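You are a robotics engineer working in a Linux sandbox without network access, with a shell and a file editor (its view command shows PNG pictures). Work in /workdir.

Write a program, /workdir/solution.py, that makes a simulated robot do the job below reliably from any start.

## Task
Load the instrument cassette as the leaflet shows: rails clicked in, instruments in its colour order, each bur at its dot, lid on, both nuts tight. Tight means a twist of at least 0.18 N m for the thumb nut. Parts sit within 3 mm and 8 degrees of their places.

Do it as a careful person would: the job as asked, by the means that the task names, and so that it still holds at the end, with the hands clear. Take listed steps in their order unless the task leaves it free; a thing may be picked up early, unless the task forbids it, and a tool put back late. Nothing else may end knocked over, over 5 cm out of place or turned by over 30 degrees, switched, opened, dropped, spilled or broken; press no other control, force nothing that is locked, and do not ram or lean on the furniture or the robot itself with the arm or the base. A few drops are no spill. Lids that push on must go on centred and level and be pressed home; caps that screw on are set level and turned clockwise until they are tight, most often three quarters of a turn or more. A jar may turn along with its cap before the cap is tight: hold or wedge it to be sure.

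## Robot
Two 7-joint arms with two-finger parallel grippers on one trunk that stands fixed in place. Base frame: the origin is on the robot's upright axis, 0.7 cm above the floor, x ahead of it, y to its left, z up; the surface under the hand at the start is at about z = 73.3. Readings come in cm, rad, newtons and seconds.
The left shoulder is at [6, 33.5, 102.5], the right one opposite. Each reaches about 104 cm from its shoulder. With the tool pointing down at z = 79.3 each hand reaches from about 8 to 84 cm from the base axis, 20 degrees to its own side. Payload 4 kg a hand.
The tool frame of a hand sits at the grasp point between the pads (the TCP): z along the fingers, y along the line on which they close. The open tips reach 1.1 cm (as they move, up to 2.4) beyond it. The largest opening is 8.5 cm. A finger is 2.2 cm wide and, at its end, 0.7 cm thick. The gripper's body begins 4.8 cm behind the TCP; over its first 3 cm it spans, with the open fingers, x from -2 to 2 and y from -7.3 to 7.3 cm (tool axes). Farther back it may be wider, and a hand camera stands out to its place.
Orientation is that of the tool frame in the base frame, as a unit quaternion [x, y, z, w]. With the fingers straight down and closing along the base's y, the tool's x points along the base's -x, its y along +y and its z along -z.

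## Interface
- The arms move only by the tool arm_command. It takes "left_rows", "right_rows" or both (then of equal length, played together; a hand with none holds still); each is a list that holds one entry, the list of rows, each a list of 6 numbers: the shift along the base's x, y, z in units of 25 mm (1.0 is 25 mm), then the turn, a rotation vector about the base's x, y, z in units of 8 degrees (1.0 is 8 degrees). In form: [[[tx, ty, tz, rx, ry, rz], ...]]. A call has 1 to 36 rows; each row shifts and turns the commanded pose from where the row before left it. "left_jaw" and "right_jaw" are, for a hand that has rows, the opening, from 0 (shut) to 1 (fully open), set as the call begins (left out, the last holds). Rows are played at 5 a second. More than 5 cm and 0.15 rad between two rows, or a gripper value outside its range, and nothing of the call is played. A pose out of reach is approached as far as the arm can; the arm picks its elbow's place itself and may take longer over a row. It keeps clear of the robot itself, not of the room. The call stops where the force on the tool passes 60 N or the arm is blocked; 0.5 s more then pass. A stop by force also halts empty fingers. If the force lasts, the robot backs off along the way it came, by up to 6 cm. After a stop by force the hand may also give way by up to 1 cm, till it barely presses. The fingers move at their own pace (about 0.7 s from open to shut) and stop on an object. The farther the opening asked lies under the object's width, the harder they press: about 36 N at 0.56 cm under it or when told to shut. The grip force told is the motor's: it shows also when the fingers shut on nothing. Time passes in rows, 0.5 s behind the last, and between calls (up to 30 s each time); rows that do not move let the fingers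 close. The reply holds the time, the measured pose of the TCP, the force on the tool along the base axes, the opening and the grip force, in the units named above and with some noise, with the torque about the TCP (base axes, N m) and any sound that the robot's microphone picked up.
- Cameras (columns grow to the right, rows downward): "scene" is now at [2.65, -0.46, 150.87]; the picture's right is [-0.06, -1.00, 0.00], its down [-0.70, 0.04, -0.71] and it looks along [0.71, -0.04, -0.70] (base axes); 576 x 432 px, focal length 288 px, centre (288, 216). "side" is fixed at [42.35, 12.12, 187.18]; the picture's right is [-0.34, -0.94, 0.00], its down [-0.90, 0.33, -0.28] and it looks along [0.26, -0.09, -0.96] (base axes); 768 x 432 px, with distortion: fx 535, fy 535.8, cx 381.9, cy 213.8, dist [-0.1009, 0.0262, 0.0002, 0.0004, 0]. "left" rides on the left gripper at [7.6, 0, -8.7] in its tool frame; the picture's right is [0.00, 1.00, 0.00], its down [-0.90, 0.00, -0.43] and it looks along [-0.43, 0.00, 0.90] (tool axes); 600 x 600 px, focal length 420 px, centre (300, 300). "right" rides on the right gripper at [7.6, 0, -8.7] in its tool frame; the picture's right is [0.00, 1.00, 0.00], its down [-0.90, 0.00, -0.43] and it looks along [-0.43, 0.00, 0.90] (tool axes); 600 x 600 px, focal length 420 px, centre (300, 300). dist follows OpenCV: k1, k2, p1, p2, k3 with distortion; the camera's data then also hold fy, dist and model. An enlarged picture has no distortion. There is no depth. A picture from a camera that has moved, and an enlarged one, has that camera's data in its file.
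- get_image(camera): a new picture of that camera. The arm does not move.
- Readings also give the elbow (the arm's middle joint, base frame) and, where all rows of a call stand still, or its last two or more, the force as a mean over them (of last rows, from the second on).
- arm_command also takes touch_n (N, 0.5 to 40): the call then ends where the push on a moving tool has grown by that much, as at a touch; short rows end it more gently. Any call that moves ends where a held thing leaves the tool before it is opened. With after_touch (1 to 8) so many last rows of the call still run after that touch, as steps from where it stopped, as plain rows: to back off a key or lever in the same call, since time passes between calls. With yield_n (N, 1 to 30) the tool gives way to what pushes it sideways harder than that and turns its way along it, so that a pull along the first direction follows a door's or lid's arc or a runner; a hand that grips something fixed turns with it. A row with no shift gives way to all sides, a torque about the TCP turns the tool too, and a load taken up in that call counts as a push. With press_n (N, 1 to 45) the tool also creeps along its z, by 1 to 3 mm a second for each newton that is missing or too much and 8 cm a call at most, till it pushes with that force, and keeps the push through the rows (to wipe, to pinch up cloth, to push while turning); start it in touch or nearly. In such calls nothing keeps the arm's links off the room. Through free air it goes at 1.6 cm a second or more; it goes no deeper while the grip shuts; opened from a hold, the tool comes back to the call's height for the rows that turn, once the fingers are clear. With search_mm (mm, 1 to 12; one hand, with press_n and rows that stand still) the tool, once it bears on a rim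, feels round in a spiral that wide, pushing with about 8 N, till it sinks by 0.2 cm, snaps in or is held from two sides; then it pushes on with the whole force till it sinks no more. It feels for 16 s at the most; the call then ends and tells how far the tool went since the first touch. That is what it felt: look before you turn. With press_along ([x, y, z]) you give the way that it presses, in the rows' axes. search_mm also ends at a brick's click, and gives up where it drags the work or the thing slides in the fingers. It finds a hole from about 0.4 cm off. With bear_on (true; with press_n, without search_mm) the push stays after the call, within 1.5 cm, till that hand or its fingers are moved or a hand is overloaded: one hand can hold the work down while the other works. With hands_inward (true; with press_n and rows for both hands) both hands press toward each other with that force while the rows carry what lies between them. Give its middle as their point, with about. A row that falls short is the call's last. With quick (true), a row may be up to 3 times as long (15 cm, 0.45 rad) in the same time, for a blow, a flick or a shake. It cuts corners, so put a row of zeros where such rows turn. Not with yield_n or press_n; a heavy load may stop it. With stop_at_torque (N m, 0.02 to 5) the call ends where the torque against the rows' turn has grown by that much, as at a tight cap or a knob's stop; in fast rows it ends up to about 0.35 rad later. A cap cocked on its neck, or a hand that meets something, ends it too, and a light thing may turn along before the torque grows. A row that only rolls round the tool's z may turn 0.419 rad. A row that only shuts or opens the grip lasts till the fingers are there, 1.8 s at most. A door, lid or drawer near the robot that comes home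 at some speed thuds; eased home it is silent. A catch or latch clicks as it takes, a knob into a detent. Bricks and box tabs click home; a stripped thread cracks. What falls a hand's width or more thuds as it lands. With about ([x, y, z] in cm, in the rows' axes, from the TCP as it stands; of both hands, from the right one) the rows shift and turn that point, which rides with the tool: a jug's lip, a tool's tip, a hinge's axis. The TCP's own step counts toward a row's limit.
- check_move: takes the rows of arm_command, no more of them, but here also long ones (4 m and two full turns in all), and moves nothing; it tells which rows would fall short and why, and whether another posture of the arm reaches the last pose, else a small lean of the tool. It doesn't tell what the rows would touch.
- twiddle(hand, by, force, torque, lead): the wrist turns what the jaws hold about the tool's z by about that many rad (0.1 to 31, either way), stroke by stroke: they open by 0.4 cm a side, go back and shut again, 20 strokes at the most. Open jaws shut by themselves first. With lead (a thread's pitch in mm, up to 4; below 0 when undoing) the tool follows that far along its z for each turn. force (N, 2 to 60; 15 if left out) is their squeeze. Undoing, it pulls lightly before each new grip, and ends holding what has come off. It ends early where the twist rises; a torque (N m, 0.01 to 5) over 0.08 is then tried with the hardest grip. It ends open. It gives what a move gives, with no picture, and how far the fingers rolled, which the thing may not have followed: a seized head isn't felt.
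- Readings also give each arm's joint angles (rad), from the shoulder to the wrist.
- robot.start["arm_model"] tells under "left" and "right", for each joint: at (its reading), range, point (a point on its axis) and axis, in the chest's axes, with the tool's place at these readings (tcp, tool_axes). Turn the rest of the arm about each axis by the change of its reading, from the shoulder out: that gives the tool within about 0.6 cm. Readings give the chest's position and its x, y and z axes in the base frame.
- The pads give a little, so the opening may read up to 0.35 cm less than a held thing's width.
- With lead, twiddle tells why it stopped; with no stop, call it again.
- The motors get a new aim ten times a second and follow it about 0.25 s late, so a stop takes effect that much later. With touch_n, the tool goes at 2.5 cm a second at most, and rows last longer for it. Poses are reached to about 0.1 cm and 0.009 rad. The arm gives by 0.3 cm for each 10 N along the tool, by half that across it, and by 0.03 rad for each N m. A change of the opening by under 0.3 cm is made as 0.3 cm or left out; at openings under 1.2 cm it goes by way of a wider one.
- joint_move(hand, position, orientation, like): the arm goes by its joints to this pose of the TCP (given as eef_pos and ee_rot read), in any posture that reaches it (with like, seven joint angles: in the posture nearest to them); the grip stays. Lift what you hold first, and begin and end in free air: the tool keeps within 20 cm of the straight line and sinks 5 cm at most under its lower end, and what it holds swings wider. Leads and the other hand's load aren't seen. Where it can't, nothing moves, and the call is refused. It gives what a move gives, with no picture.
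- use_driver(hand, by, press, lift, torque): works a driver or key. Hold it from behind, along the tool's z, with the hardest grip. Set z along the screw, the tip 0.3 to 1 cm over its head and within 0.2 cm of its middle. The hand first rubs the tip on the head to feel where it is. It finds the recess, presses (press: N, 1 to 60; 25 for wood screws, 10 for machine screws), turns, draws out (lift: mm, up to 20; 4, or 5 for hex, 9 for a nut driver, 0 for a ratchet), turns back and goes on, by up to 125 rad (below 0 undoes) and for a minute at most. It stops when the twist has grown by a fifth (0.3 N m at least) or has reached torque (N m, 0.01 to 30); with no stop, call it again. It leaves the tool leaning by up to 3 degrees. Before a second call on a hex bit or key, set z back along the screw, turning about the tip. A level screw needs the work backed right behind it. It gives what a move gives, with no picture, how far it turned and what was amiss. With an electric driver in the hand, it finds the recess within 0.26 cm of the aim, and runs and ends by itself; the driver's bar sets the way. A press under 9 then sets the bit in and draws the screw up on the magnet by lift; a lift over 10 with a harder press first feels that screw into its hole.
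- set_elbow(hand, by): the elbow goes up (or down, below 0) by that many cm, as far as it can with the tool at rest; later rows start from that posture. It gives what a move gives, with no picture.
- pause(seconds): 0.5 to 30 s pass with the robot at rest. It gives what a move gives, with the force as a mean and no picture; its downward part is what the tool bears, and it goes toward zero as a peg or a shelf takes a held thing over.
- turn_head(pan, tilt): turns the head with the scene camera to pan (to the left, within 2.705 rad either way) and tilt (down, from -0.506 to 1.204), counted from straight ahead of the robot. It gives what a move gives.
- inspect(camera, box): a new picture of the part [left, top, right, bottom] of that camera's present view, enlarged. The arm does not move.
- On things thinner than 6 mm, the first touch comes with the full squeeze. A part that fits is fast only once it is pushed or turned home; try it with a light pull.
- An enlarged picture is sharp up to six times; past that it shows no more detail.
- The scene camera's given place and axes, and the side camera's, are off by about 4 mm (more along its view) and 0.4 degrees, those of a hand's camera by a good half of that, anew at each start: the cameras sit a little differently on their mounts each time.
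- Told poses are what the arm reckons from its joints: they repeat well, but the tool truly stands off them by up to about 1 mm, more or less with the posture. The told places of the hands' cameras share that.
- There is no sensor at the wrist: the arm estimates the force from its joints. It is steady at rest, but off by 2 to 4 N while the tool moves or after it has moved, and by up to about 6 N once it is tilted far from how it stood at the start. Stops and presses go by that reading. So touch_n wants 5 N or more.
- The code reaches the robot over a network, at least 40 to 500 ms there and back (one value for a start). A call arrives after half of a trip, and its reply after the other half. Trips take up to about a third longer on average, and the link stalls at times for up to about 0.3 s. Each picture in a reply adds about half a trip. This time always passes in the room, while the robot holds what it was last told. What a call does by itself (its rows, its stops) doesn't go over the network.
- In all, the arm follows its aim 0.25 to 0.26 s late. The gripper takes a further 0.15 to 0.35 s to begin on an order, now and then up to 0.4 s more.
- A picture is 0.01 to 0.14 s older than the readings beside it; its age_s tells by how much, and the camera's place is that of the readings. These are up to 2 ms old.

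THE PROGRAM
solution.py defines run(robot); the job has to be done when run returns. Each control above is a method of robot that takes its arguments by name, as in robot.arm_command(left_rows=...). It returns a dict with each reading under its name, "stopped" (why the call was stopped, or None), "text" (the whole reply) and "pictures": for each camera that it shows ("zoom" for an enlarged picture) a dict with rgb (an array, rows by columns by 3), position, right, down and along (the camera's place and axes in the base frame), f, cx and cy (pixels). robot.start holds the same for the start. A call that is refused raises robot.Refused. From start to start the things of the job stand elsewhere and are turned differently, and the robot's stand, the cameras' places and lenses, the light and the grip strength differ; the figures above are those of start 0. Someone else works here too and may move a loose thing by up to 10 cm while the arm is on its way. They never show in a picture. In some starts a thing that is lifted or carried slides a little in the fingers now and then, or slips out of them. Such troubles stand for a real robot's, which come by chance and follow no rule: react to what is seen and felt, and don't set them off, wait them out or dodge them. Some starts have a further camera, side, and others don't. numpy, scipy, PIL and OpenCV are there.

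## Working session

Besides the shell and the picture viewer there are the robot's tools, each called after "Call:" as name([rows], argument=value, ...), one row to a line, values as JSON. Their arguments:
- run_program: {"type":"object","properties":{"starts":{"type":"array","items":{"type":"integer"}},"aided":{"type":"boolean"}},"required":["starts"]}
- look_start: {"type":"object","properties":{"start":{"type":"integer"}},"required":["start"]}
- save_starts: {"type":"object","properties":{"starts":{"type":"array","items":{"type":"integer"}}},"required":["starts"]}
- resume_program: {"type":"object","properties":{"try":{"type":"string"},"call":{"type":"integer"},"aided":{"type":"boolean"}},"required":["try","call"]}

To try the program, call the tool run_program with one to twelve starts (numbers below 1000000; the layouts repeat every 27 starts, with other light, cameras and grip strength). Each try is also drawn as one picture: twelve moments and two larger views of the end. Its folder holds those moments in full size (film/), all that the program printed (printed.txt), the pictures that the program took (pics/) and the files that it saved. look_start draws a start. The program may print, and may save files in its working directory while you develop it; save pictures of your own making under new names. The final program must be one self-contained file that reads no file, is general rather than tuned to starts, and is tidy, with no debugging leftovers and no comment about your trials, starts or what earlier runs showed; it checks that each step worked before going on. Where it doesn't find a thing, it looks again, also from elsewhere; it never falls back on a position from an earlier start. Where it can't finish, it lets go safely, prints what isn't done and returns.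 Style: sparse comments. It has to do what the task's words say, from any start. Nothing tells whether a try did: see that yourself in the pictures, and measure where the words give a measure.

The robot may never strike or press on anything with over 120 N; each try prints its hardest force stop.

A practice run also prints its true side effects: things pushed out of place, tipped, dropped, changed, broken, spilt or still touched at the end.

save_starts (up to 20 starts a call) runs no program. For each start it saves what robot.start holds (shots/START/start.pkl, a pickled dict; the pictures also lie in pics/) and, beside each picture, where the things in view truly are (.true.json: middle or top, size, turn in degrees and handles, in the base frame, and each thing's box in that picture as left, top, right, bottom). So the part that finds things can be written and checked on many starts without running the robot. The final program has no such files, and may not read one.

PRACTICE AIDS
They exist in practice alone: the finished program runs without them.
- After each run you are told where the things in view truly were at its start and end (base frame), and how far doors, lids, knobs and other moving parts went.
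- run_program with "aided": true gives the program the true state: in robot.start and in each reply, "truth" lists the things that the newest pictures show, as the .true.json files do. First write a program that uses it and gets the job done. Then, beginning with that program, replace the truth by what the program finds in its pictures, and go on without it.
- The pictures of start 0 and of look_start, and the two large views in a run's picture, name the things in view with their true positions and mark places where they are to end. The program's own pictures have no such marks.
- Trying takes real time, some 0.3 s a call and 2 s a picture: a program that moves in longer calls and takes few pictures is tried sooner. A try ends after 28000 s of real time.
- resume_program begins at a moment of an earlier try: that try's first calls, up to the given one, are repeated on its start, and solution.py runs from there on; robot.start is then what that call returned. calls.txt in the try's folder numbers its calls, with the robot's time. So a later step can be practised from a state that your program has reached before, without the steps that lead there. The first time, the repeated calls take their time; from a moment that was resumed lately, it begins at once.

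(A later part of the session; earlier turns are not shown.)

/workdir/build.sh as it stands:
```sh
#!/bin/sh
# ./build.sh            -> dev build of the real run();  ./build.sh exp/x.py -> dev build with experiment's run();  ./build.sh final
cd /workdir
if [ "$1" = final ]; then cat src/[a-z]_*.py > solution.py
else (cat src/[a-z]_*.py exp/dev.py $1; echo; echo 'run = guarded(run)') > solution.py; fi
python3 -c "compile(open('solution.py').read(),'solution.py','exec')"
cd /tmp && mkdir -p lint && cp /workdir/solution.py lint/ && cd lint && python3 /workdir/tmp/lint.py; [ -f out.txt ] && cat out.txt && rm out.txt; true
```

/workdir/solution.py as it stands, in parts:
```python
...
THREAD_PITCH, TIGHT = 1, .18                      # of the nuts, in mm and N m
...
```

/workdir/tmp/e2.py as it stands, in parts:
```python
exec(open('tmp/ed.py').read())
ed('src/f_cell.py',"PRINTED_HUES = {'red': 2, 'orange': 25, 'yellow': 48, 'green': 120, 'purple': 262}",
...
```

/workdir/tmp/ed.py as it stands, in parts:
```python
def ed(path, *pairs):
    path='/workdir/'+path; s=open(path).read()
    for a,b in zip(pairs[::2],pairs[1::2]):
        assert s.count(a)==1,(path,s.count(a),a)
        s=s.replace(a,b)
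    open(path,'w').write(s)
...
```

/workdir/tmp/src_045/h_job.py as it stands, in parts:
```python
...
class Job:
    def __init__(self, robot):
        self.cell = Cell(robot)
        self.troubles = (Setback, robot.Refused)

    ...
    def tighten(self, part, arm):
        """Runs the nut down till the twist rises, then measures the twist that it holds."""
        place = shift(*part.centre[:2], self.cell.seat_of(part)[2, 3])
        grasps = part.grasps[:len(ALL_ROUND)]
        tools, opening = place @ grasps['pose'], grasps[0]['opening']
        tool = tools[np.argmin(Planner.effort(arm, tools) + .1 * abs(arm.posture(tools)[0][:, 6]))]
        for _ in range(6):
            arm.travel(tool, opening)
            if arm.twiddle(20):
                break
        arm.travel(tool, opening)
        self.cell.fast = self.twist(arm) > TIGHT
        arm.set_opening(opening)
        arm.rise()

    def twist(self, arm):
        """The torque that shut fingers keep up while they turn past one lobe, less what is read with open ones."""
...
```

```bash
cd /workdir; for s in 69 0 3 11 14 18 22; do echo "== $s"; f=$(ls runs/046_start$s/out.txt runs/046_start$s/*/out.txt 2>/dev/null | head -1); awk '/> load right nut/{p=1} p' $f | grep -E '< best|Setback|< twist|> roll|< offset' | cut -c1-170 | head -9; done
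```

```text
== 69
   < offset [25.42,-0.80,32.29] 0.0s
   < offset [28.52,-0.01,72.64] 0.0s
   < offset [28.88,-0.00,76.70] 0.0s
  < offset [28.82,-0.25,71.73] 0.0s
  < best Plan(left c4.6 w2.5 g<-1.21 -0.00 4.57 |180.0 46.0 180.0> t<59.44 22.68 78.39 |180.0 -25.7 -83.1> to<46.05 14.29 79.30 |180.0 46.0 15.0>) 13.2s
   < offset [28.32,-1.78,0.18] 0.0s
   < offset [28.54,-1.97,3.10] 0.0s
  < offset [28.50,-1.98,0.22] 0.0s
  < best Plan(left c0.2 w2.5 g<0.00 0.00 5.36 |180.0 0.0 0.0> t<44.39 13.76 80.05 |180.0 0.2 -11.3> to<62.76 -8.01 82.43 |180.0 0.0 97.2>) 0.2s
== 0
   < offset [23.91,-0.84,26.33] 0.0s
   < offset [30.12,1.93,179.77] 0.0s
   < offset [30.08,2.28,179.22] 0.0s
  < offset [30.12,2.10,179.58] 0.0s
  < best Plan(left c50.0 w1.3 g<1.37 -1.37 -0.14 |0.0 54.0 135.0> t<65.91 20.67 77.52 |179.5 -54.3 -9.2> to<51.43 32.28 76.62 |-180.0 36.0 0.0>) 35.0s
   < offset [44.78,-0.11,89.89] 0.0s
   < offset [44.68,-0.64,79.51] 0.0s
  < offset [44.72,-0.30,84.22] 0.0s
  < best Plan(left c7.1 w2.5 g<-1.34 0.00 3.89 |180.0 -70.0 0.0> t<47.54 32.10 76.08 |180.0 14.2 -177.5> to<49.96 23.45 77.32 |180.0 -70.0 -120.0>) 6.0s
== 3
   < offset [25.12,-0.82,40.08] 0.0s
   < offset [26.03,-0.70,78.26] 0.0s
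   < offset [26.05,-0.20,79.67] 0.0s
  < offset [26.03,-0.86,78.28] 0.0s
  < best Plan(left c47.7 w2.5 g<-1.34 0.00 2.91 |-0.0 70.0 -0.0> t<66.51 7.92 77.25 |180.0 31.7 73.5> to<41.07 27.12 77.33 |180.0 20.0 0.0>) 47.8s
   < offset [43.91,-0.23,89.83] 0.0s
   < offset [43.83,-0.59,78.51] 0.0s
  < offset [43.83,-0.87,78.15] 0.0s
  < best Plan(right c6.5 w2.5 g<-1.21 0.00 4.57 |180.0 -46.0 0.0> t<40.01 27.14 77.46 |180.0 32.1 179.9> to<41.37 16.07 79.30 |180.0 -46.0 60.0>) 6.8s
== 11
   < offset [25.80,-0.63,42.47] 0.0s
   < offset [26.31,-0.51,78.97] 0.0s
  < offset [26.35,-0.70,78.53] 0.0s
  < best Plan(left c49.7 w4.0 g<-1.82 0.00 2.00 |90.0 0.0 90.0> t<56.45 20.63 75.99 |168.5 0.0 62.6> to<43.72 16.41 76.26 |180.0 0.0 90.0>) 55.1s
   < offset [28.99,-0.12,90.00] 0.0s
   < offset [29.08,-0.42,78.57] 0.0s
  < offset [29.07,-0.71,78.36] 0.0s
  < best Plan(left c5.2 w2.5 g<-1.70 0.00 4.43 |180.0 -54.0 0.0> t<45.65 16.32 76.35 |180.0 24.4 -0.4> to<44.92 17.61 77.61 |180.0 -54.0 -135.0>) 7.9s
   < offset [29.00,-1.96,0.22] 0.0s
== 14
   < offset [25.17,-0.53,41.58] 0.0s
   < offset [30.38,-0.77,79.82] 0.0s
   < offset [30.32,-0.45,79.39] 0.0s
  < offset [30.33,-0.55,78.96] 0.0s
  < best Plan(right c7.9 w2.5 g<-1.89 -0.35 4.00 |-180.0 -70.0 15.0> t<73.93 6.42 78.26 |-165.1 8.3 -55.0> to<48.54 0.98 78.99 |-180.0 -70.0 15.0>) 13.5s
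   < offset [25.79,-1.93,0.32] 0.0s
   < offset [25.83,-2.38,0.84] 0.0s
  < offset [25.85,-1.87,0.67] 0.0s
  < best Plan(right c0.0 w2.5 g<-0.00 -0.00 5.36 |180.0 0.0 0.0> t<50.53 1.42 80.31 |180.0 0.7 43.3> to<63.81 -20.77 82.59 |180.0 0.0 148.1>) 0.2s
== 18
   < offset [25.58,-0.96,25.84] 0.0s
   < offset [28.52,2.26,179.27] 0.0s
   < offset [28.58,2.25,178.58] 0.0s
  < offset [28.54,1.99,179.59] 0.0s
  < best Plan(left c50.1 w1.3 g<-1.87 0.50 -0.14 |-0.0 -54.0 165.0> t<43.39 27.77 78.96 |179.8 53.6 52.2> to<41.61 45.74 77.98 |161.7 -34.6 -79.4>) 51.2s
   < offset [44.73,0.03,89.93] 0.0s
   < offset [44.72,-0.53,79.33] 0.0s
  < offset [44.67,-0.44,83.52] 0.0s
  < best Plan(left c4.7 w2.5 g<-1.21 0.00 4.57 |180.0 46.0 180.0> t<41.01 41.05 77.45 |-180.0 -37.5 92.8> to<42.28 43.91 79.42 |180.0 46.0 15.0>) 10.1s
== 22
   < offset [24.55,-0.57,42.17] 0.0s
   < offset [27.56,-0.68,79.76] 0.0s
   < offset [27.60,-0.74,78.68] 0.0s
  < offset [27.56,-0.64,78.33] 0.0s
  < best Plan(left c4.6 w2.5 g<-1.21 0.00 4.57 |180.0 46.0 180.0> t<46.24 24.45 77.49 |180.0 -32.3 -89.6> to<43.70 18.63 79.33 |180.0 46.0 30.0>) 12.0s
   < offset [25.25,-1.97,0.22] 0.0s
   < offset [25.28,-1.96,4.16] 0.0s
  < offset [25.32,-1.85,2.71] 0.0s
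  < best Plan(left c0.0 w2.5 g<0.00 -0.00 5.36 |180.0 0.0 0.0> t<42.61 18.09 80.10 |180.0 2.7 16.2> to<54.94 -3.98 82.41 |-180.0 0.0 -142.3>) 0.5s
```

```bash
cd /workdir && ls runs/046_start0 runs/045_start39 | head -30; sed -n '1,3p;100,104p' runs/045_start39/calls.txt | cut -c1-300; grep -ci 'snap\|click' runs/045_start39/calls.txt; ls runs/045_start39/pics | head -5; ls runs/045_start39/pics | wc -l; ls runs/045_start39/film; cat tmp/end.py; df -h /workdir | tail -1; du -sh runs
```

```text
runs/045_start39:
calls.txt
film
film.png
fits.pkl
log.pkl
out.txt
pics
printed.txt
solution.py

runs/046_start0:
calls.txt
film
film.png
fits.pkl
log.pkl
out.txt
pics
printed.txt
solution.py
1 6.4 s arm_command
2 11.6 s arm_command
3 11.7 s get_image
100 180.4 s arm_command
101 182.0 s arm_command
102 184.0 s arm_command
103 186.9 s arm_command
104 186.9 s get_image
0
000_left.json
000_left.png
000_right.json
000_right.png
000_scene.json
662
00_0s.png
01_52s.png
02_95s.png
03_158s.png
04_248s.png
05_349s.png
06_540s.png
07_713s.png
08_878s.png
09_1082s.png
10_1301s.png
11_1623s.png
exec(open('tmp/rv.py').read())
for d in sorted(glob.glob(f'runs/{sys.argv[1]}_start*')):
    R=Run(d[5:]); T=R.truth(); c=T['instrument cassette'][0]
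    lid=T['cassette lid'][0]
    yaw=c['yaw']+90
    yaw=(yaw+90)%180-90
    C=shift(*c['centre'][:2],c['foot_top_z'][0])@turn('z',yaw); o=[]
    for name in ['silicone rail','bur block','packing spatula','edge lifter','groove file','small curette','blunt probe','cassette lid']:
        for t in sorted(T[name],key=lambda t:t['centre'][1]):
            p=apply(inv(C),[t['centre']])[0]; o.append(f"{p[0]:.1f},{p[1]:+.2f},{p[2]:.1f},{(t['yaw']-c['yaw']+45)%90-45:.0f}")
    print(d[-7:],*o,sep=' | ')
print([(n,T[n][0]['size']) for n in ['packing spatula','edge lifter','groove file','small curette','blunt probe']])
/dev/vda        252G   16G   66G  19% /
13G	runs
```

```bash
cd /workdir && cat > tmp/e1.py <<'EOF'
exec(open('tmp/ed.py').read())
ed('src/h_job.py', """        self.cell.fast = self.twist(arm) > TIGHT
""", """        twist = self.twist(arm)
        print(f'{part.name}: holds {twist:.2f} N m')
        self.cell.fast = twist > TIGHT
""", "self.troubles = (Setback, robot.Refused)", "self.troubles = (Setback, robot.Refused, ValueError, cv2.error)")
EOF
python3 tmp/e1.py && ./build.sh final && rm -rf tmp/src_047 && cp -r src tmp/src_047 && wc solution.py && awk 'length > 125' solution.py | wc -l && grep -n -i 'start [0-9]\|trial\|debug\|truth\|open(' solution.py | head
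```

```text
lint ok
 1935 11685 98361 solution.py
1
```

Call:
run_program(starts=[200,201,202,203,204,205,206,207,208,209,210,211])

```text
start 200: the program ran to its end; ended at 1447 s after 754 calls; force stops 0; side effects: none; picture: runs/047_start200/film.png
truly, at the start (base frame, cm): instrument cassette middle [59.4, 6.5, 76.5], turned -71.0 degrees; tapered bur middle [74.0, -21.8, 76.0], turned -176.0 degrees; diamond bur middle [72.0, -35.3, 76.0], turned -133.0 degrees; ceramic bur middle [78.6, -32.8, 75.8], turned 9.0 degrees; coarse sanding bur middle [76.7, -25.0, 77.3], turned -90.0 degrees; fine sanding bur middle [76.7, -16.6, 77.2], turned -90.0 degrees; polishing bur middle [74.2, -30.1, 76.0], turned -142.0 degrees; bur block middle [62.3, -37.3, 76.2], turned 0.0 degrees; blunt probe middle [62.5, -23.5, 76.7], turned -90.0 degrees; small curette middle [70.5, -23.6, 76.7], turned -90.0 degrees; groove file middle [54.5, -23.4, 76.7], turned -90.0 degrees; edge lifter middle [66.5, -23.5, 76.7], turned -90.0 degrees; packing spatula middle [58.5, -23.5, 76.7], turned -90.0 degrees; cassette lid middle [71.2, 37.3, 78.0], turned -90.0 degrees; silicone rail middle [50.8, 44.9, 75.9], turned 180.0 degrees; silicone rail middle [60.0, 40.9, 76.4], turned 0.0 degrees
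truly, at the end (base frame, cm): instrument cassette middle [59.4, 6.4, 76.5], turned -71.0 degrees; tapered bur middle [63.3, 13.3, 77.2], turned 170.0 degrees; diamond bur middle [63.9, 11.4, 77.2], turned 115.0 degrees; ceramic bur middle [64.6, 9.3, 77.2], turned -80.0 degrees; coarse sanding bur middle [65.2, 7.3, 77.3], turned 7.0 degrees; fine sanding bur middle [66.0, 5.3, 77.2], turned -5.0 degrees; polishing bur middle [66.6, 3.3, 77.3], turned -170.0 degrees; bur block middle [65.1, 8.0, 75.9], turned -71.0 degrees; blunt probe middle [53.5, 4.5, 76.4], turned -71.0 degrees; small curette middle [55.7, 5.2, 76.4], turned -71.0 degrees; groove file middle [57.8, 5.9, 76.4], turned -71.0 degrees; edge lifter middle [60.0, 6.6, 76.4], turned -71.0 degrees; packing spatula middle [62.1, 7.3, 76.4], turned -71.0 degrees; cassette lid middle [59.5, 6.4, 79.0], turned -71.0 degrees; silicone rail middle [56.5, 9.7, 76.1], turned -71.0 degrees; silicone rail middle [59.1, 2.1, 76.1], turned 109.0 degrees
left rail: the left arm was stopped
grey bur: the fingers did not close on the grey bur
grey bur: the right arm was stopped
left nut: holds 0.44 N m
right nut: holds 0.38 N m
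The cassette is loaded and closed.

start 201: the program ran to its end; ended at 2025 s after 914 calls; force stops 0; side effects: none; picture: runs/047_start201/film.png
truly, at the start (base frame, cm): instrument cassette middle [57.1, -4.3, 76.7], turned -79.0 degrees; tapered bur middle [71.1, -28.1, 76.3], turned -5.0 degrees; diamond bur middle [79.1, -49.4, 75.4], turned 55.0 degrees; ceramic bur middle [71.8, -41.8, 76.1], turned -174.0 degrees; coarse sanding bur middle [73.4, -33.5, 77.6], turned 6.0 degrees; fine sanding bur middle [76.7, -26.6, 75.5], turned -4.0 degrees; polishing bur middle [69.5, -38.7, 76.2], turned 0.0 degrees; bur block middle [60.8, -49.6, 76.3], turned 32.0 degrees; blunt probe middle [59.1, -31.5, 76.9], turned -88.0 degrees; small curette middle [67.1, -31.3, 76.9], turned -88.0 degrees; groove file middle [51.1, -31.8, 76.9], turned -88.0 degrees; edge lifter middle [63.1, -31.4, 76.9], turned -88.0 degrees; packing spatula middle [55.1, -31.7, 76.9], turned -88.0 degrees; cassette lid middle [65.7, 26.9, 78.3], turned -92.0 degrees; silicone rail middle [49.0, 33.7, 76.3], turned -154.0 degrees; silicone rail middle [54.6, 30.8, 76.6], turned -2.0 degrees
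truly, at the end (base frame, cm): instrument cassette middle [57.1, -4.3, 76.7], turned -79.0 degrees; bur block middle [62.9, -3.6, 76.2], turned -79.0 degrees; blunt probe middle [51.1, -5.4, 76.7], turned -79.0 degrees; small curette middle [53.3, -5.0, 76.7], turned -79.0 degrees; groove file middle [55.4, -4.6, 76.7], turned -79.0 degrees; edge lifter middle [57.6, -4.2, 76.7], turned -79.0 degrees; packing spatula middle [59.9, -3.8, 76.7], turned -79.0 degrees; cassette lid middle [57.2, -4.4, 79.3], turned -79.0 degrees; silicone rail middle [54.7, -0.7, 76.4], turned 101.0 degrees; silicone rail middle [56.2, -8.5, 76.4], turned -79.0 degrees; thumb nut middle [59.4, -16.2, 79.0], turned -162.0 degrees; thumb nut middle [54.9, 7.6, 79.0], turned -166.0 degrees; cassette right board middle [62.3, -34.8, 75.9], turned -88.0 degrees; cassette left board middle [60.5, 27.1, 75.8], turned -92.0 degrees
brown bur: the brown bur is not in sight
brown bur: the brown bur is not in sight
brown bur: the brown bur is not in sight
left nut: holds 0.36 N m
right nut: holds 0.40 N m
The cassette is loaded and closed.

start 202: the program ran to its end; ended at 1793 s after 886 calls; force stops 0; side effects: none; picture: runs/047_start202/film.png
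truly, at the start (base frame, cm): instrument cassette middle [58.6, 3.2, 75.8], turned -113.0 degrees; tapered bur middle [76.3, -24.3, 75.3], turned -41.0 degrees; diamond bur middle [78.8, -38.7, 75.3], turned 3.0 degrees; ceramic bur middle [85.5, -36.3, 74.4], turned 15.0 degrees; coarse sanding bur middle [75.7, -22.2, 75.5], turned 25.0 degrees; fine sanding bur middle [77.1, -20.7, 75.4], turned 23.0 degrees; polishing bur middle [87.5, -27.3, 74.5], turned 39.0 degrees; bur block middle [66.9, -40.2, 75.6], turned 6.0 degrees; blunt probe middle [65.7, -26.4, 76.0], turned -84.0 degrees; small curette middle [73.6, -25.6, 76.0], turned -84.0 degrees; groove file middle [57.7, -27.2, 76.0], turned -84.0 degrees; edge lifter middle [69.7, -26.0, 76.0], turned -84.0 degrees; packing spatula middle [61.7, -26.8, 76.0], turned -84.0 degrees; cassette lid middle [66.1, 35.5, 77.4], turned -89.0 degrees; silicone rail middle [46.2, 36.9, 75.3], turned -179.0 degrees; silicone rail middle [54.8, 38.7, 75.7], turned 1.0 degrees
truly, at the end (base frame, cm): instrument cassette middle [58.7, 3.2, 75.8], turned -113.0 degrees; tapered bur middle [66.1, 5.7, 76.6], turned 45.0 degrees; diamond bur middle [65.3, 3.8, 76.6], turned 136.0 degrees; ceramic bur middle [64.6, 1.8, 76.6], turned -53.0 degrees; coarse sanding bur middle [63.8, 0.0, 76.6], turned 100.0 degrees; fine sanding bur middle [62.9, -1.9, 76.6], turned 156.0 degrees; polishing bur middle [62.1, -3.9, 76.6], turned -58.0 degrees; bur block middle [63.9, 0.5, 75.3], turned -113.0 degrees; blunt probe middle [53.0, 5.5, 75.7], turned -113.0 degrees; small curette middle [55.1, 4.8, 75.7], turned -113.0 degrees; groove file middle [57.2, 3.8, 75.7], turned -113.0 degrees; edge lifter middle [59.2, 3.0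, 75.7], turned -113.0 degrees; packing spatula middle [61.3, 2.1, 75.7], turned -113.0 degrees; cassette lid middle [58.8, 3.1, 78.4], turned -113.0 degrees; silicone rail middle [58.7, 7.5, 75.4], turned 67.0 degrees; silicone rail middle [55.6, 0.1, 75.4], turned -113.0 degrees
left nut: holds 0.47 N m
right nut: holds 0.21 N m
The cassette is loaded and closed.

start 203: the program ran to its end; ended at 1631 s after 860 calls; force stops 0; side effects: none; picture: runs/047_start203/film.png
truly, at the start (base frame, cm): instrument cassette middle [64.1, -8.6, 76.1], turned -92.0 degrees; tapered bur middle [80.6, -33.4, 76.9], turned -92.0 degrees; diamond bur middle [89.9, -56.0, 74.8], turned 121.0 degrees; ceramic bur middle [76.0, -47.0, 75.5], turned 61.0 degrees; coarse sanding bur middle [88.8, -42.5, 75.0], turned 146.0 degrees; fine sanding bur middle [78.1, -24.5, 74.9], turned -80.0 degrees; polishing bur middle [77.0, -44.2, 75.6], turned -13.0 degrees; bur block middle [68.4, -53.6, 75.6], turned -169.0 degrees; blunt probe middle [66.3, -35.5, 76.3], turned -92.0 degrees; small curette middle [74.3, -35.9, 76.3], turned -92.0 degrees; groove file middle [58.3, -35.2, 76.3], turned -92.0 degrees; edge lifter middle [70.3, -35.7, 76.3], turned -92.0 degrees; packing spatula middle [62.3, -35.4, 76.3], turned -92.0 degrees; cassette lid middle [76.8, 23.2, 77.7], turned -95.0 degrees; silicone rail middle [54.8, 28.6, 74.9], turned -1.0 degrees; silicone rail middle [65.9, 27.6, 76.0], turned -5.0 degrees
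truly, at the end (base frame, cm): instrument cassette middle [64.1, -8.6, 76.1], turned -93.0 degrees; diamond bur middle [70.1, -5.8, 76.9], turned 164.0 degrees; ceramic bur middle [70.0, -7.8, 76.9], turned -92.0 degrees; coarse sanding bur middle [69.9, -9.9, 76.9], turned -2.0 degrees; fine sanding bur middle [69.9, -12.0, 76.9], turned -3.0 degrees; polishing bur middle [69.7, -14.1, 76.9], turned -160.0 degrees; bur block middle [69.9, -9.3, 75.6], turned -93.0 degrees; blunt probe middle [57.9, -8.4, 76.0], turned -92.0 degrees; small curette middle [60.2, -8.4, 76.0], turned -92.0 degrees; groove file middle [62.4, -8.6, 76.0], turned -92.0 degrees; edge lifter middle [64.7, -8.6, 76.0], turned -93.0 degrees; packing spatula middle [67.0, -8.8, 76.0], turned -92.0 degrees; cassette lid middle [64.2, -8.7, 78.7], turned -93.0 degrees; silicone rail middle [62.6, -4.6, 75.7], turned -92.0 degrees; silicone rail middle [62.3, -12.6, 75.7], turned 87.0 degrees; thumb nut middle [64.7, 3.5, 78.4], turned -55.0 degrees
white bur: the right arm was stopped
left nut: holds 0.44 N m
right nut: the left arm was stopped
right nut: holds 0.45 N m
The cassette is loaded and closed.

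start 204: the program ran to its end; ended at 1582 s after 807 calls; force stops 0; side effects: none; picture: runs/047_start204/film.png
truly, at the start (base frame, cm): instrument cassette middle [64.3, 4.0, 76.1], turned -98.0 degrees; tapered bur middle [73.0, -26.9, 75.6], turned 171.0 degrees; diamond bur middle [78.1, -43.0, 74.8], turned 167.0 degrees; ceramic bur middle [73.9, -38.1, 76.9], turned -96.0 degrees; coarse sanding bur middle [74.8, -29.8, 76.9], turned -96.0 degrees; fine sanding bur middle [80.0, -22.3, 74.9], turned -92.0 degrees; polishing bur middle [75.9, -35.9, 75.6], turned -176.0 degrees; bur block middle [59.2, -40.5, 75.9], turned -6.0 degrees; blunt probe middle [60.9, -26.8, 76.3], turned -96.0 degrees; small curette middle [68.8, -27.7, 76.3], turned -96.0 degrees; groove file middle [52.9, -25.9, 76.3], turned -96.0 degrees; edge lifter middle [64.8, -27.2, 76.3], turned -96.0 degrees; packing spatula middle [56.9, -26.3, 76.3], turned -96.0 degrees; cassette lid middle [76.2, 31.8, 77.7], turned -99.0 degrees; silicone rail middle [60.9, 37.7, 76.0], turned -9.0 degrees; silicone rail middle [65.6, 36.9, 76.0], turned -9.0 degrees
truly, at the end (base frame, cm): instrument cassette middle [64.4, 3.9, 76.1], turned -97.0 degrees; tapered bur middle [70.8, 8.3, 76.9], turned -165.0 degrees; diamond bur middle [70.5, 6.2, 76.9], turned 101.0 degrees; ceramic bur middle [70.2, 4.2, 76.9], turned -27.0 degrees; coarse sanding bur middle [69.9, 2.2, 76.9], turned -46.0 degrees; fine sanding bur middle [69.7, 0.0, 76.9], turned 137.0 degrees; polishing bur middle [69.4, -2.1, 76.9], turned 173.0 degrees; bur block middle [70.1, 2.7, 75.6], turned -97.0 degrees; blunt probe middle [58.3, 4.6, 76.0], turned -98.0 degrees; small curette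 middle [60.5, 4.4, 76.0], turned -97.0 degrees; groove file middle [62.7, 4.1, 76.0], turned -97.0 degrees; edge lifter middle [64.9, 3.8, 76.0], turned -97.0 degrees; packing spatula middle [67.1, 3.5, 76.0], turned -97.0 degrees; cassette lid middle [64.5, 3.8, 78.7], turned -97.0 degrees; silicone rail middle [63.2, 8.1, 75.7], turned 83.0 degrees; silicone rail middle [62.2, 0.1, 75.7], turned -97.0 degrees
left rail: the left rail is no longer where it was
bur block: the right arm was stopped
grey bur: the grey bur cannot be made out in the fingers
left nut: holds 0.40 N m
right nut: holds 0.50 N m
The cassette is loaded and closed.

start 205: the program ran to its end; ended at 1383 s after 772 calls; force stops 0; side effects: none; picture: runs/047_start205/film.png
truly, at the start (base frame, cm): instrument cassette middle [57.3, 7.1, 76.8], turned -92.0 degrees; tapered bur middle [79.2, -18.6, 75.5], turned 174.0 degrees; diamond bur middle [81.2, -34.6, 75.5], turned -176.0 degrees; ceramic bur middle [74.8, -32.3, 76.2], turned -163.0 degrees; coarse sanding bur middle [76.1, -22.6, 77.6], turned -87.0 degrees; fine sanding bur middle [75.4, -10.6, 75.8], turned -146.0 degrees; polishing bur middle [80.4, -25.5, 75.5], turned 38.0 degrees; bur block middle [62.4, -35.7, 76.5], turned 3.0 degrees; blunt probe middle [61.8, -21.9, 77.0], turned -87.0 degrees; small curette middle [69.8, -21.5, 77.0], turned -87.0 degrees; groove file middle [53.8, -22.2, 77.0], turned -87.0 degrees; edge lifter middle [65.8, -21.7, 77.0], turned -87.0 degrees; packing spatula middle [57.8, -22.1, 77.0], turned -87.0 degrees; cassette lid middle [67.3, 38.7, 78.3], turned -92.0 degrees; silicone rail middle [46.4, 49.0, 76.1], turned 178.0 degrees; silicone rail middle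 [55.5, 46.4, 76.4], turned 1.0 degrees
truly, at the end (base frame, cm): instrument cassette middle [57.4, 7.1, 76.8], turned -92.0 degrees; tapered bur middle [63.4, 12.1, 77.5], turned -109.0 degrees; diamond bur middle [63.4, 10.1, 77.5], turned -38.0 degrees; ceramic bur middle [63.2, 8.0, 77.5], turned 66.0 degrees; coarse sanding bur middle [63.3, 5.9, 77.6], turned -30.0 degrees; fine sanding bur middle [63.1, 3.6, 77.6], turned 141.0 degrees; polishing bur middle [63.0, 1.7, 77.6], turned -1.0 degrees; bur block middle [63.2, 6.5, 76.2], turned -92.0 degrees; blunt probe middle [51.2, 7.4, 76.7], turned -92.0 degrees; small curette middle [53.5, 7.3, 76.7], turned -92.0 degrees; groove file middle [55.6, 7.2, 76.7], turned -92.0 degrees; edge lifter middle [57.9, 7.0, 76.7], turned -92.0 degrees; packing spatula middle [60.2, 7.1, 76.7], turned -92.0 degrees; cassette lid middle [57.4, 7.0, 79.3], turned -92.0 degrees; silicone rail middle [55.8, 11.2, 76.4], turned 88.0 degrees; silicone rail middle [55.5, 3.2, 76.4], turned 88.0 degrees
white bur: the fingers did not close on the white bur
white bur: the right arm was stopped
left nut: holds 0.36 N m
right nut: holds 0.42 N m
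The cassette is loaded and closed.

start 206: the program ran to its end; ended at 1666 s after 816 calls; force stops 0; side effects: none; picture: runs/047_start206/film.png
truly, at the start (base frame, cm): instrument cassette middle [58.2, 6.7, 76.7], turned -84.0 degrees; tapered bur middle [77.4, -22.8, 76.2], turned 4.0 degrees; diamond bur middle [79.1, -41.3, 75.8], turned 41.0 degrees; ceramic bur middle [75.7, -35.8, 76.1], turned -84.0 degrees; coarse sanding bur middle [81.6, -24.5, 76.4], turned -166.0 degrees; fine sanding bur middle [78.2, -13.1, 75.5], turned -93.0 degrees; polishing bur middle [78.0, -31.5, 76.2], turned -12.0 degrees; bur block middle [66.8, -40.0, 76.5], turned -152.0 degrees; blunt probe middle [65.2, -25.3, 76.9], turned -84.0 degrees; small curette middle [73.2, -24.5, 76.9], turned -84.0 degrees; groove file middle [57.3, -26.2, 76.9], turned -84.0 degrees; edge lifter middle [69.2, -24.9, 76.9], turned -84.0 degrees; packing spatula middle [61.3, -25.8, 76.9], turned -84.0 degrees; cassette lid middle [67.0, 36.1, 78.3], turned -84.0 degrees; silicone rail middle [42.9, 40.3, 75.5], turned 16.0 degrees; silicone rail middle [55.5, 38.4, 76.6], turned 6.0 degrees
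truly, at the end (base frame, cm): instrument cassette middle [58.2, 6.7, 76.7], turned -84.0 degrees; tapered bur middle [63.6, 12.5, 77.5], turned 164.0 degrees; diamond bur middle [63.8, 10.3, 77.5], turned 154.0 degrees; ceramic bur middle [64.0, 8.3, 77.5], turned -143.0 degrees; coarse sanding bur middle [64.1, 6.2, 77.5], turned 96.0 degrees; fine sanding bur middle [64.3, 4.1, 77.5], turned -121.0 degrees; polishing bur middle [64.6, 2.0, 77.5], turned -43.0 degrees; bur block middle [64.1, 6.9, 76.2], turned -84.0 degrees; blunt probe middle [52.1, 6.1, 76.6], turned -84.0 degrees; small curette middle [54.3, 6.3, 76.6], turned -84.0 degrees; groove file middle [56.5, 6.6, 76.6], turned -84.0 degrees; edge lifter middle [58.7, 6.8, 76.6], turned -84.0 degrees; packing spatula middle [61.0, 7.0, 76.6], turned -84.0 degrees; cassette lid middle [58.3, 6.7, 79.3], turned -84.0 degrees; silicone rail middle [56.9, 2.6, 76.3], turned -84.0 degrees; silicone rail middle [56.1, 10.5, 76.3], turned 96.0 degrees
right rail: the right rail has slid in the fingers
grey bur: the fingers did not close on the grey bur
grey bur: the right arm was stopped
grey bur: the fingers did not close on the grey bur
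grey bur: the right arm was stopped
left nut: holds 0.34 N m
right nut: holds 0.46 N m
The cassette is loaded and closed.

start 207: the program ran to its end; ended at 1543 s after 735 calls; force stops 0; side effects: none; picture: runs/047_start207/film.png
truly, at the start (base frame, cm): instrument cassette middle [54.4, 13.7, 74.8], turned -79.0 degrees; tapered bur middle [72.8, -10.5, 74.3], turned 136.0 degrees; diamond bur middle [71.2, -23.3, 74.3], turned -3.0 degrees; coarse sanding bur middle [81.1, -13.0, 73.7], turned -71.0 degrees; fine sanding bur middle [69.6, -1.7, 74.4], turned -127.0 degrees; polishing bur middle [72.9, -17.7, 74.3], turned -172.0 degrees; bur block middle [62.8, -28.6, 74.6], turned 35.0 degrees; blunt probe middle [61.6, -12.3, 75.0], turned -85.0 degrees; small curette middle [69.5, -11.5, 75.0], turned -85.0 degrees; groove file middle [53.6, -13.0, 75.0], turned -85.0 degrees; edge lifter middle [65.5, -11.9, 75.0], turned -85.0 degrees; packing spatula middle [57.6, -12.7, 75.0], turned -85.0 degrees; cassette lid middle [65.0, 47.7, 76.4], turned -87.0 degrees; silicone rail middle [40.7, 56.2, 73.6], turned -160.0 degrees; silicone rail middle [53.6, 50.5, 74.7], turned 3.0 degrees; thumb nut middle [49.6, 36.8, 75.8], turned -177.0 degrees
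truly, at the end (base frame, cm): instrument cassette middle [54.4, 13.8, 74.8], turned -79.0 degrees; tapered bur middle [59.2, 20.0, 75.6], turned -41.0 degrees; diamond bur middle [59.5, 17.9, 75.6], turned 138.0 degrees; coarse sanding bur middle [60.4, 13.9, 75.6], turned -146.0 degrees; fine sanding bur middle [60.7, 11.8, 75.6], turned -39.0 degrees; polishing bur middle [61.1, 9.8, 75.6], turned 137.0 degrees; bur block middle [60.2, 14.5, 74.3], turned -79.0 degrees; blunt probe middle [48.4, 12.7, 74.7], turned -79.0 degrees; small curette middle [50.6, 13.0, 74.7], turned -79.0 degrees; groove file middle [52.8, 13.4, 74.7], turned -79.0 degrees; edge lifter middle [55.0, 13.9, 74.7], turned -79.0 degrees; packing spatula middle [57.2, 14.3, 74.7], turned -79.0 degrees; cassette lid middle [54.5, 13.7, 77.4], turned -79.0 degrees; silicone rail middle [52.0, 17.4, 74.4], turned 101.0 degrees; silicone rail middle [53.5, 9.5, 74.4], turned -79.0 degrees; thumb nut middle [52.1, 25.7, 77.1], turned -95.0 degrees
right rail: the right rail is no longer where it was
left nut: holds 0.32 N m
right nut: holds 0.36 N m
The cassette is loaded and closed.

start 208: the program ran to its end; ended at 1554 s after 821 calls; force stops 0; side effects: none; picture: runs/047_start208/film.png
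truly, at the start (base frame, cm): instrument cassette middle [63.6, -7.3, 76.2], turned -91.0 degrees; tapered bur middle [78.1, -30.3, 75.7], turned 30.0 degrees; diamond bur middle [78.5, -49.0, 75.7], turned -66.0 degrees; ceramic bur middle [78.7, -43.0, 75.5], turned 7.0 degrees; coarse sanding bur middle [81.3, -32.7, 77.0], turned 47.0 degrees; fine sanding bur middle [86.3, -27.6, 74.9], turned -163.0 degrees; polishing bur middle [76.9, -38.4, 75.7], turned 50.0 degrees; bur block middle [69.3, -51.3, 75.9], turned -171.0 degrees; blunt probe middle [66.3, -35.3, 76.4], turned -86.0 degrees; small curette middle [74.3, -34.8, 76.4], turned -86.0 degrees; groove file middle [58.3, -35.8, 76.4], turned -86.0 degrees; edge lifter middle [70.3, -35.0, 76.4], turned -86.0 degrees; packing spatula middle [62.3, -35.5, 76.4], turned -86.0 degrees; cassette lid middle [75.1, 29.0, 77.7], turned -91.0 degrees; silicone rail middle [54.3, 35.8, 75.5], turned 179.0 degrees; silicone rail middle [64.0, 32.8, 76.1], turned -1.0 degrees
truly, at the end (base frame, cm): instrument cassette middle [63.6, -7.4, 76.2], turned -91.0 degrees; tapered bur middle [69.5, -2.2, 76.9], turned 165.0 degrees; diamond bur middle [69.4, -4.3, 76.9], turned 115.0 degrees; ceramic bur middle [69.5, -6.5, 76.9], turned -23.0 degrees; coarse sanding bur middle [69.4, -8.6, 77.0], turned -36.0 degrees; fine sanding bur middle [69.3, -10.7, 76.9], turned 143.0 degrees; polishing bur middle [69.3, -12.8, 77.0], turned 179.0 degrees; bur block middle [69.4, -7.9, 75.6], turned -91.0 degrees; blunt probe middle [57.4, -7.2, 76.1], turned -91.0 degrees; small curette middle [59.7, -7.2, 76.1], turned -91.0 degrees; groove file middle [61.9, -7.3, 76.1], turned -91.0 degrees; edge lifter middle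 [64.1, -7.3, 76.1], turned -91.0 degrees; packing spatula middle [66.4, -7.4, 76.1], turned -91.0 degrees; cassette lid middle [63.7, -7.5, 78.7], turned -91.0 degrees; silicone rail middle [62.0, -3.3, 75.8], turned 89.0 degrees; silicone rail middle [61.8, -11.3, 75.8], turned 89.0 degrees
left rail: the left rail has slid in the fingers
white bur: the fingers did not close on the white bur
white bur: the right arm was stopped
left nut: holds 0.47 N m
right nut: holds 0.37 N m
The cassette is loaded and closed.

start 209: the program ran to its end; ended at 1677 s after 915 calls; force stops 0; side effects: none; picture: runs/047_start209/film.png
truly, at the start (base frame, cm): instrument cassette middle [57.1, 6.3, 75.1], turned -90.0 degrees; tapered bur middle [73.4, -15.6, 75.9], turned -90.0 degrees; diamond bur middle [73.3, -36.4, 73.8], turned 111.0 degrees; ceramic bur middle [71.9, -26.2, 74.5], turned -14.0 degrees; coarse sanding bur middle [76.4, -21.7, 74.2], turned 84.0 degrees; fine sanding bur middle [70.0, -13.0, 74.7], turned -133.0 degrees; polishing bur middle [73.5, -24.0, 75.9], turned -90.0 degrees; bur block middle [62.4, -35.9, 74.8], turned 104.0 degrees; blunt probe middle [59.3, -18.5, 75.3], turned -90.0 degrees; small curette middle [67.3, -18.4, 75.3], turned -90.0 degrees; groove file middle [51.3, -18.6, 75.3], turned -90.0 degrees; edge lifter middle [63.3, -18.5, 75.3], turned -90.0 degrees; packing spatula middle [55.3, -18.5, 75.3], turned -90.0 degrees; cassette lid middle [66.6, 40.3, 76.7], turned -95.0 degrees; silicone rail middle [45.0, 50.7, 74.4], turned 175.0 degrees; silicone rail middle [54.7, 51.3, 74.7], turned 19.0 degrees
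truly, at the end (base frame, cm): instrument cassette middle [57.1, 6.3, 75.1], turned -90.0 degrees; tapered bur middle [63.0, 11.6, 75.9], turned 61.0 degrees; diamond bur middle [63.0, 9.5, 75.9], turned 124.0 degrees; ceramic bur middle [62.9, 7.5, 75.9], turned -40.0 degrees; coarse sanding bur middle [62.9, 5.4, 75.9], turned 159.0 degrees; fine sanding bur middle [63.0, 3.1, 75.9], turned 126.0 degrees; polishing bur middle [62.9, 1.0, 75.9], turned -37.0 degrees; bur block middle [62.9, 5.9, 74.6], turned -90.0 degrees; blunt probe middle [50.9, 6.3, 75.0], turned -90.0 degrees; small curette middle [53.1, 6.5, 75.0], turned -90.0 degrees; groove file middle [55.4, 6.3, 75.0], turned -90.0 degrees; edge lifter middle [57.6, 6.4, 75.0], turned -90.0 degrees; packing spatula middle [59.9, 6.3, 75.0], turned -90.0 degrees; cassette lid middle [57.2, 6.3, 77.7], turned -90.0 degrees; silicone rail middle [55.4, 10.3, 74.7], turned 90.0 degrees; silicone rail middle [55.4, 2.3, 74.7], turned 90.0 degrees
white bur: the right arm was stopped
white bur: the right arm was stopped
white bur: the fingers met something on the way to the white bur
white bur: the fingers met something on the way to the white bur
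white bur: the fingers met something on the way to the white bur
white bur: the fingers met something on the way to the white bur
white bur: the fingers met something on the way to the white bur
white bur: the fingers met something on the way to the white bur
white bur: the fingers met something on the way to the white bur
white bur: the fingers met something on the way to the white bur
white bur: the fingers met something on the way to the white bur
white bur: the fingers met something on the way to the white bur
left nut: holds 0.30 N m
right nut: holds 0.38 N m
The cassette is loaded and closed.

start 210: the program ran to its end; ended at 1548 s after 733 calls; force stops 0; side effects: none; picture: runs/047_start210/film.png
truly, at the start (base frame, cm): instrument cassette middle [58.9, -2.7, 75.3], turned -93.0 degrees; tapered bur middle [72.3, -29.1, 76.1], turned -90.0 degrees; diamond bur middle [70.3, -47.7, 74.8], turned 0.0 degrees; ceramic bur middle [67.2, -44.1, 74.7], turned 68.0 degrees; coarse sanding bur middle [79.7, -33.8, 74.2], turned -85.0 degrees; fine sanding bur middle [66.5, -24.1, 74.9], turned 12.0 degrees; polishing bur middle [69.8, -37.6, 74.8], turned 172.0 degrees; bur block middle [58.0, -45.7, 75.1], turned 0.0 degrees; blunt probe middle [58.1, -31.9, 75.5], turned -90.0 degrees; small curette middle [66.1, -31.9, 75.5], turned -90.0 degrees; groove file middle [50.1, -31.8, 75.5], turned -90.0 degrees; edge lifter middle [62.1, -31.9, 75.5], turned -90.0 degrees; packing spatula middle [54.1, -31.9, 75.5], turned -90.0 degrees; cassette lid middle [66.8, 30.9, 76.9], turned -90.0 degrees; silicone rail middle [49.0, 37.1, 74.9], turned -176.0 degrees; silicone rail middle [55.6, 34.4, 75.2], turned 0.0 degrees
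truly, at the end (base frame, cm): instrument cassette middle [59.0, -2.8, 75.3], turned -93.0 degrees; tapered bur middle [65.2, 2.1, 76.1], turned -129.0 degrees; diamond bur middle [65.0, 0.0, 76.1], turned 112.0 degrees; ceramic bur middle [65.0, -2.0, 76.1], turned -160.0 degrees; coarse sanding bur middle [64.8, -4.0, 76.1], turned 123.0 degrees; fine sanding bur middle [64.7, -6.2, 76.1], turned 49.0 degrees; polishing bur middle [64.6, -8.3, 76.1], turned 105.0 degrees; bur block middle [64.8, -3.5, 74.8], turned -93.0 degrees; blunt probe middle [52.8, -2.4, 75.2], turned -94.0 degrees; small curette middle [55.1, -2.5, 75.2], turned -93.0 degrees; groove file middle [57.3, -2.7, 75.2], turned -93.0 degrees; edge lifter middle [59.6, -2.8, 75.2], turned -93.0 degrees; packing spatula middle [61.9, -2.9, 75.2], turned -93.0 degrees; cassette lid middle [59.1, -2.9, 77.9], turned -93.0 degrees; silicone rail middle [57.1, -6.7, 74.9], turned 87.0 degrees; silicone rail middle [57.6, 1.3, 74.9], turned -93.0 degrees
white bur: the white bur has slid in the fingers
black bur: the fingers did not close on the black bur
left nut: holds 0.40 N m
right nut: holds 0.30 N m
The cassette is loaded and closed.

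start 211: the program ran to its end; ended at 1361 s after 743 calls; force stops 0; side effects: none; picture: runs/047_start211/film.png
truly, at the start (base frame, cm): instrument cassette middle [56.5, 8.2, 75.1], turned -97.0 degrees; diamond bur middle [77.6, -36.6, 74.6], turned -119.0 degrees; ceramic bur middle [76.3, -31.7, 74.5], turned -48.0 degrees; coarse sanding bur middle [76.4, -22.9, 74.8], turned -6.0 degrees; fine sanding bur middle [75.5, -14.9, 74.7], turned -127.0 degrees; polishing bur middle [76.9, -27.0, 74.6], turned -178.0 degrees; bur block middle [64.9, -38.1, 74.7], turned -160.0 degrees; blunt probe middle [64.7, -20.2, 75.3], turned -88.0 degrees; small curette middle [72.7, -19.9, 75.3], turned -88.0 degrees; groove file middle [56.7, -20.4, 75.3], turned -88.0 degrees; edge lifter middle [68.7, -20.1, 75.3], turned -88.0 degrees; packing spatula middle [60.7, -20.3, 75.3], turned -88.0 degrees; cassette lid middle [66.6, 42.1, 76.7], turned -87.0 degrees; silicone rail middle [43.3, 50.5, 74.3], turned -140.0 degrees; silicone rail middle [52.4, 51.3, 74.7], turned 1.0 degrees; thumb nut middle [51.0, 31.4, 76.1], turned -177.0 degrees
truly, at the end (base frame, cm): instrument cassette middle [56.5, 8.2, 75.1], turned -97.0 degrees; tapered bur middle [62.9, 12.8, 75.9], turned -47.0 degrees; diamond bur middle [62.7, 10.6, 75.9], turned 101.0 degrees; ceramic bur middle [62.4, 8.6, 75.9], turned 120.0 degrees; coarse sanding bur middle [62.1, 6.4, 75.9], turned 119.0 degrees; fine sanding bur middle [61.9, 4.3, 75.9], turned -134.0 degrees; polishing bur middle [61.5, 2.2, 75.9], turned 118.0 degrees; bur block middle [62.2, 7.1, 74.6], turned -97.0 degrees; blunt probe middle [50.4, 9.0, 75.0], turned -97.0 degrees; small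 curette middle [52.7, 8.7, 75.0], turned -97.0 degrees; groove file middle [54.9, 8.5, 75.0], turned -97.0 degrees; edge lifter middle [57.1, 8.1, 75.0], turned -97.0 degrees; packing spatula middle [59.4, 7.9, 75.0], turned -97.0 degrees; cassette lid middle [56.6, 8.1, 77.7], turned -97.0 degrees; silicone rail middle [55.4, 12.4, 74.7], turned 83.0 degrees; silicone rail middle [54.3, 4.4, 74.7], turned 83.0 degrees
pink bur: the fingers did not close on the pink bur
pink bur: the fingers did not close on the pink bur
pink bur: the right arm was stopped
left nut: holds 0.49 N m
right nut: holds 0.32 N m
The cassette is loaded and closed.
```

```bash
cd /workdir && cat > tmp/chk.py <<'EOF'
import sys, numpy as np
# start, cassette x y yaw, then x y of: probe curette file lifter spatula rail rail block
for l in sys.stdin:
    v=[float(x) for x in l.split()]; c=complex(*v[1:3]); P=np.array(v[4:]).reshape(-1,2)@[1,1j]-c
    G=np.array([-6.19,-3.94,-1.69,.56,2.81,-1.69+4j,-1.69-4j,5.8-.4j])
    if P[5].imag<P[6].imag: P[[5,6]]=P[[6,5]]
    a=np.clip(np.angle((P[5:]*G[5:].conj()).sum(),deg=True),v[3]+89.5,v[3]+90.5)
    E=P*np.exp(-1j*np.radians(a))-G
    print(int(v[0]),' '.join(f'{abs(e):.2f}' for e in E))
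EOF
python3 tmp/chk.py <<'EOF'
200 59.4 6.4 -71 53.5 4.5 55.7 5.2 57.8 5.9 60.0 6.6 62.1 7.3 56.5 9.7 59.1 2.1 65.1 8.0
201 57.1 -4.3 -79 51.1 -5.4 53.3 -5.0 55.4 -4.6 57.6 -4.2 59.9 -3.8 54.7 -0.7 56.2 -8.5 62.9 -3.6
202 58.7 3.2 -113 53.0 5.5 55.1 4.8 57.2 3.8 59.2 3.0 61.3 2.1 58.7 7.5 55.6 0.1 63.9 0.5
203 64.1 -8.6 -93 57.9 -8.4 60.2 -8.4 62.4 -8.6 64.7 -8.6 67.0 -8.8 62.6 -4.6 62.3 -12.6 69.9 -9.3
204 64.4 3.9 -97 58.3 4.6 60.5 4.4 62.7 4.1 64.9 3.8 67.1 3.5 63.2 8.1 62.2 0.1 70.1 2.7
205 57.4 7.1 -92 51.2 7.4 53.5 7.3 55.6 7.2 57.9 7.0 60.2 7.1 55.8 11.2 55.5 3.2 63.2 6.5
206 58.2 6.7 -84 52.1 6.1 54.3 6.3 56.5 6.6 58.7 6.8 61.0 7.0 56.9 2.6 56.1 10.5 64.1 6.9
207 54.4 13.8 -79 48.4 12.7 50.6 13.0 52.8 13.4 55.0 13.9 57.2 14.3 52.0 17.4 53.5 9.5 60.2 14.5
208 63.6 -7.4 -91 57.4 -7.2 59.7 -7.2 61.9 -7.3 64.1 -7.3 66.4 -7.4 62.0 -3.3 61.8 -11.3 69.4 -7.9
209 57.1 6.3 -90 50.9 6.3 53.1 6.5 55.4 6.3 57.6 6.4 59.9 6.3 55.4 10.3 55.4 2.3 62.9 5.9
210 59.0 -2.8 -93 52.8 -2.4 55.1 -2.5 57.3 -2.7 59.6 -2.8 61.9 -2.9 57.1 -6.7 57.6 1.3 64.8 -3.5
211 56.5 8.2 -97 50.4 9.0 52.7 8.7 54.9 8.5 57.1 8.1 59.4 7.9 55.4 12.4 54.3 4.4 62.2 7.1
EOF
python3 -c "
from PIL import Image
import glob
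print(Image.open('runs/047_start201/film.png').size, Image.open(sorted(glob.glob('runs/047_start201/film/*'))[-1]).size)"
```

```text
200 0.14 0.09 0.05 0.07 0.05 0.07 0.04 0.12
201 0.10 0.08 0.04 0.05 0.05 0.02 0.05 0.03
202 0.12 0.07 0.08 0.02 0.01 0.04 0.08 0.07
203 0.07 0.05 0.07 0.05 0.12 0.07 0.10 0.05
204 0.11 0.01 0.03 0.06 0.09 0.05 0.05 0.05
205 0.07 0.06 0.12 0.10 0.11 0.07 0.07 0.03
206 0.06 0.02 0.07 0.07 0.02 0.02 0.05 0.09
207 0.10 0.09 0.10 0.05 0.05 0.02 0.05 0.03
208 0.05 0.11 0.06 0.13 0.07 0.06 0.06 0.04
209 0.01 0.21 0.01 0.12 0.01 0.01 0.01 0.00
210 0.05 0.08 0.01 0.05 0.11 0.06 0.02 0.04
211 0.04 0.11 0.11 0.05 0.13 0.07 0.05 0.04
(1280, 1000) (640, 400)
```

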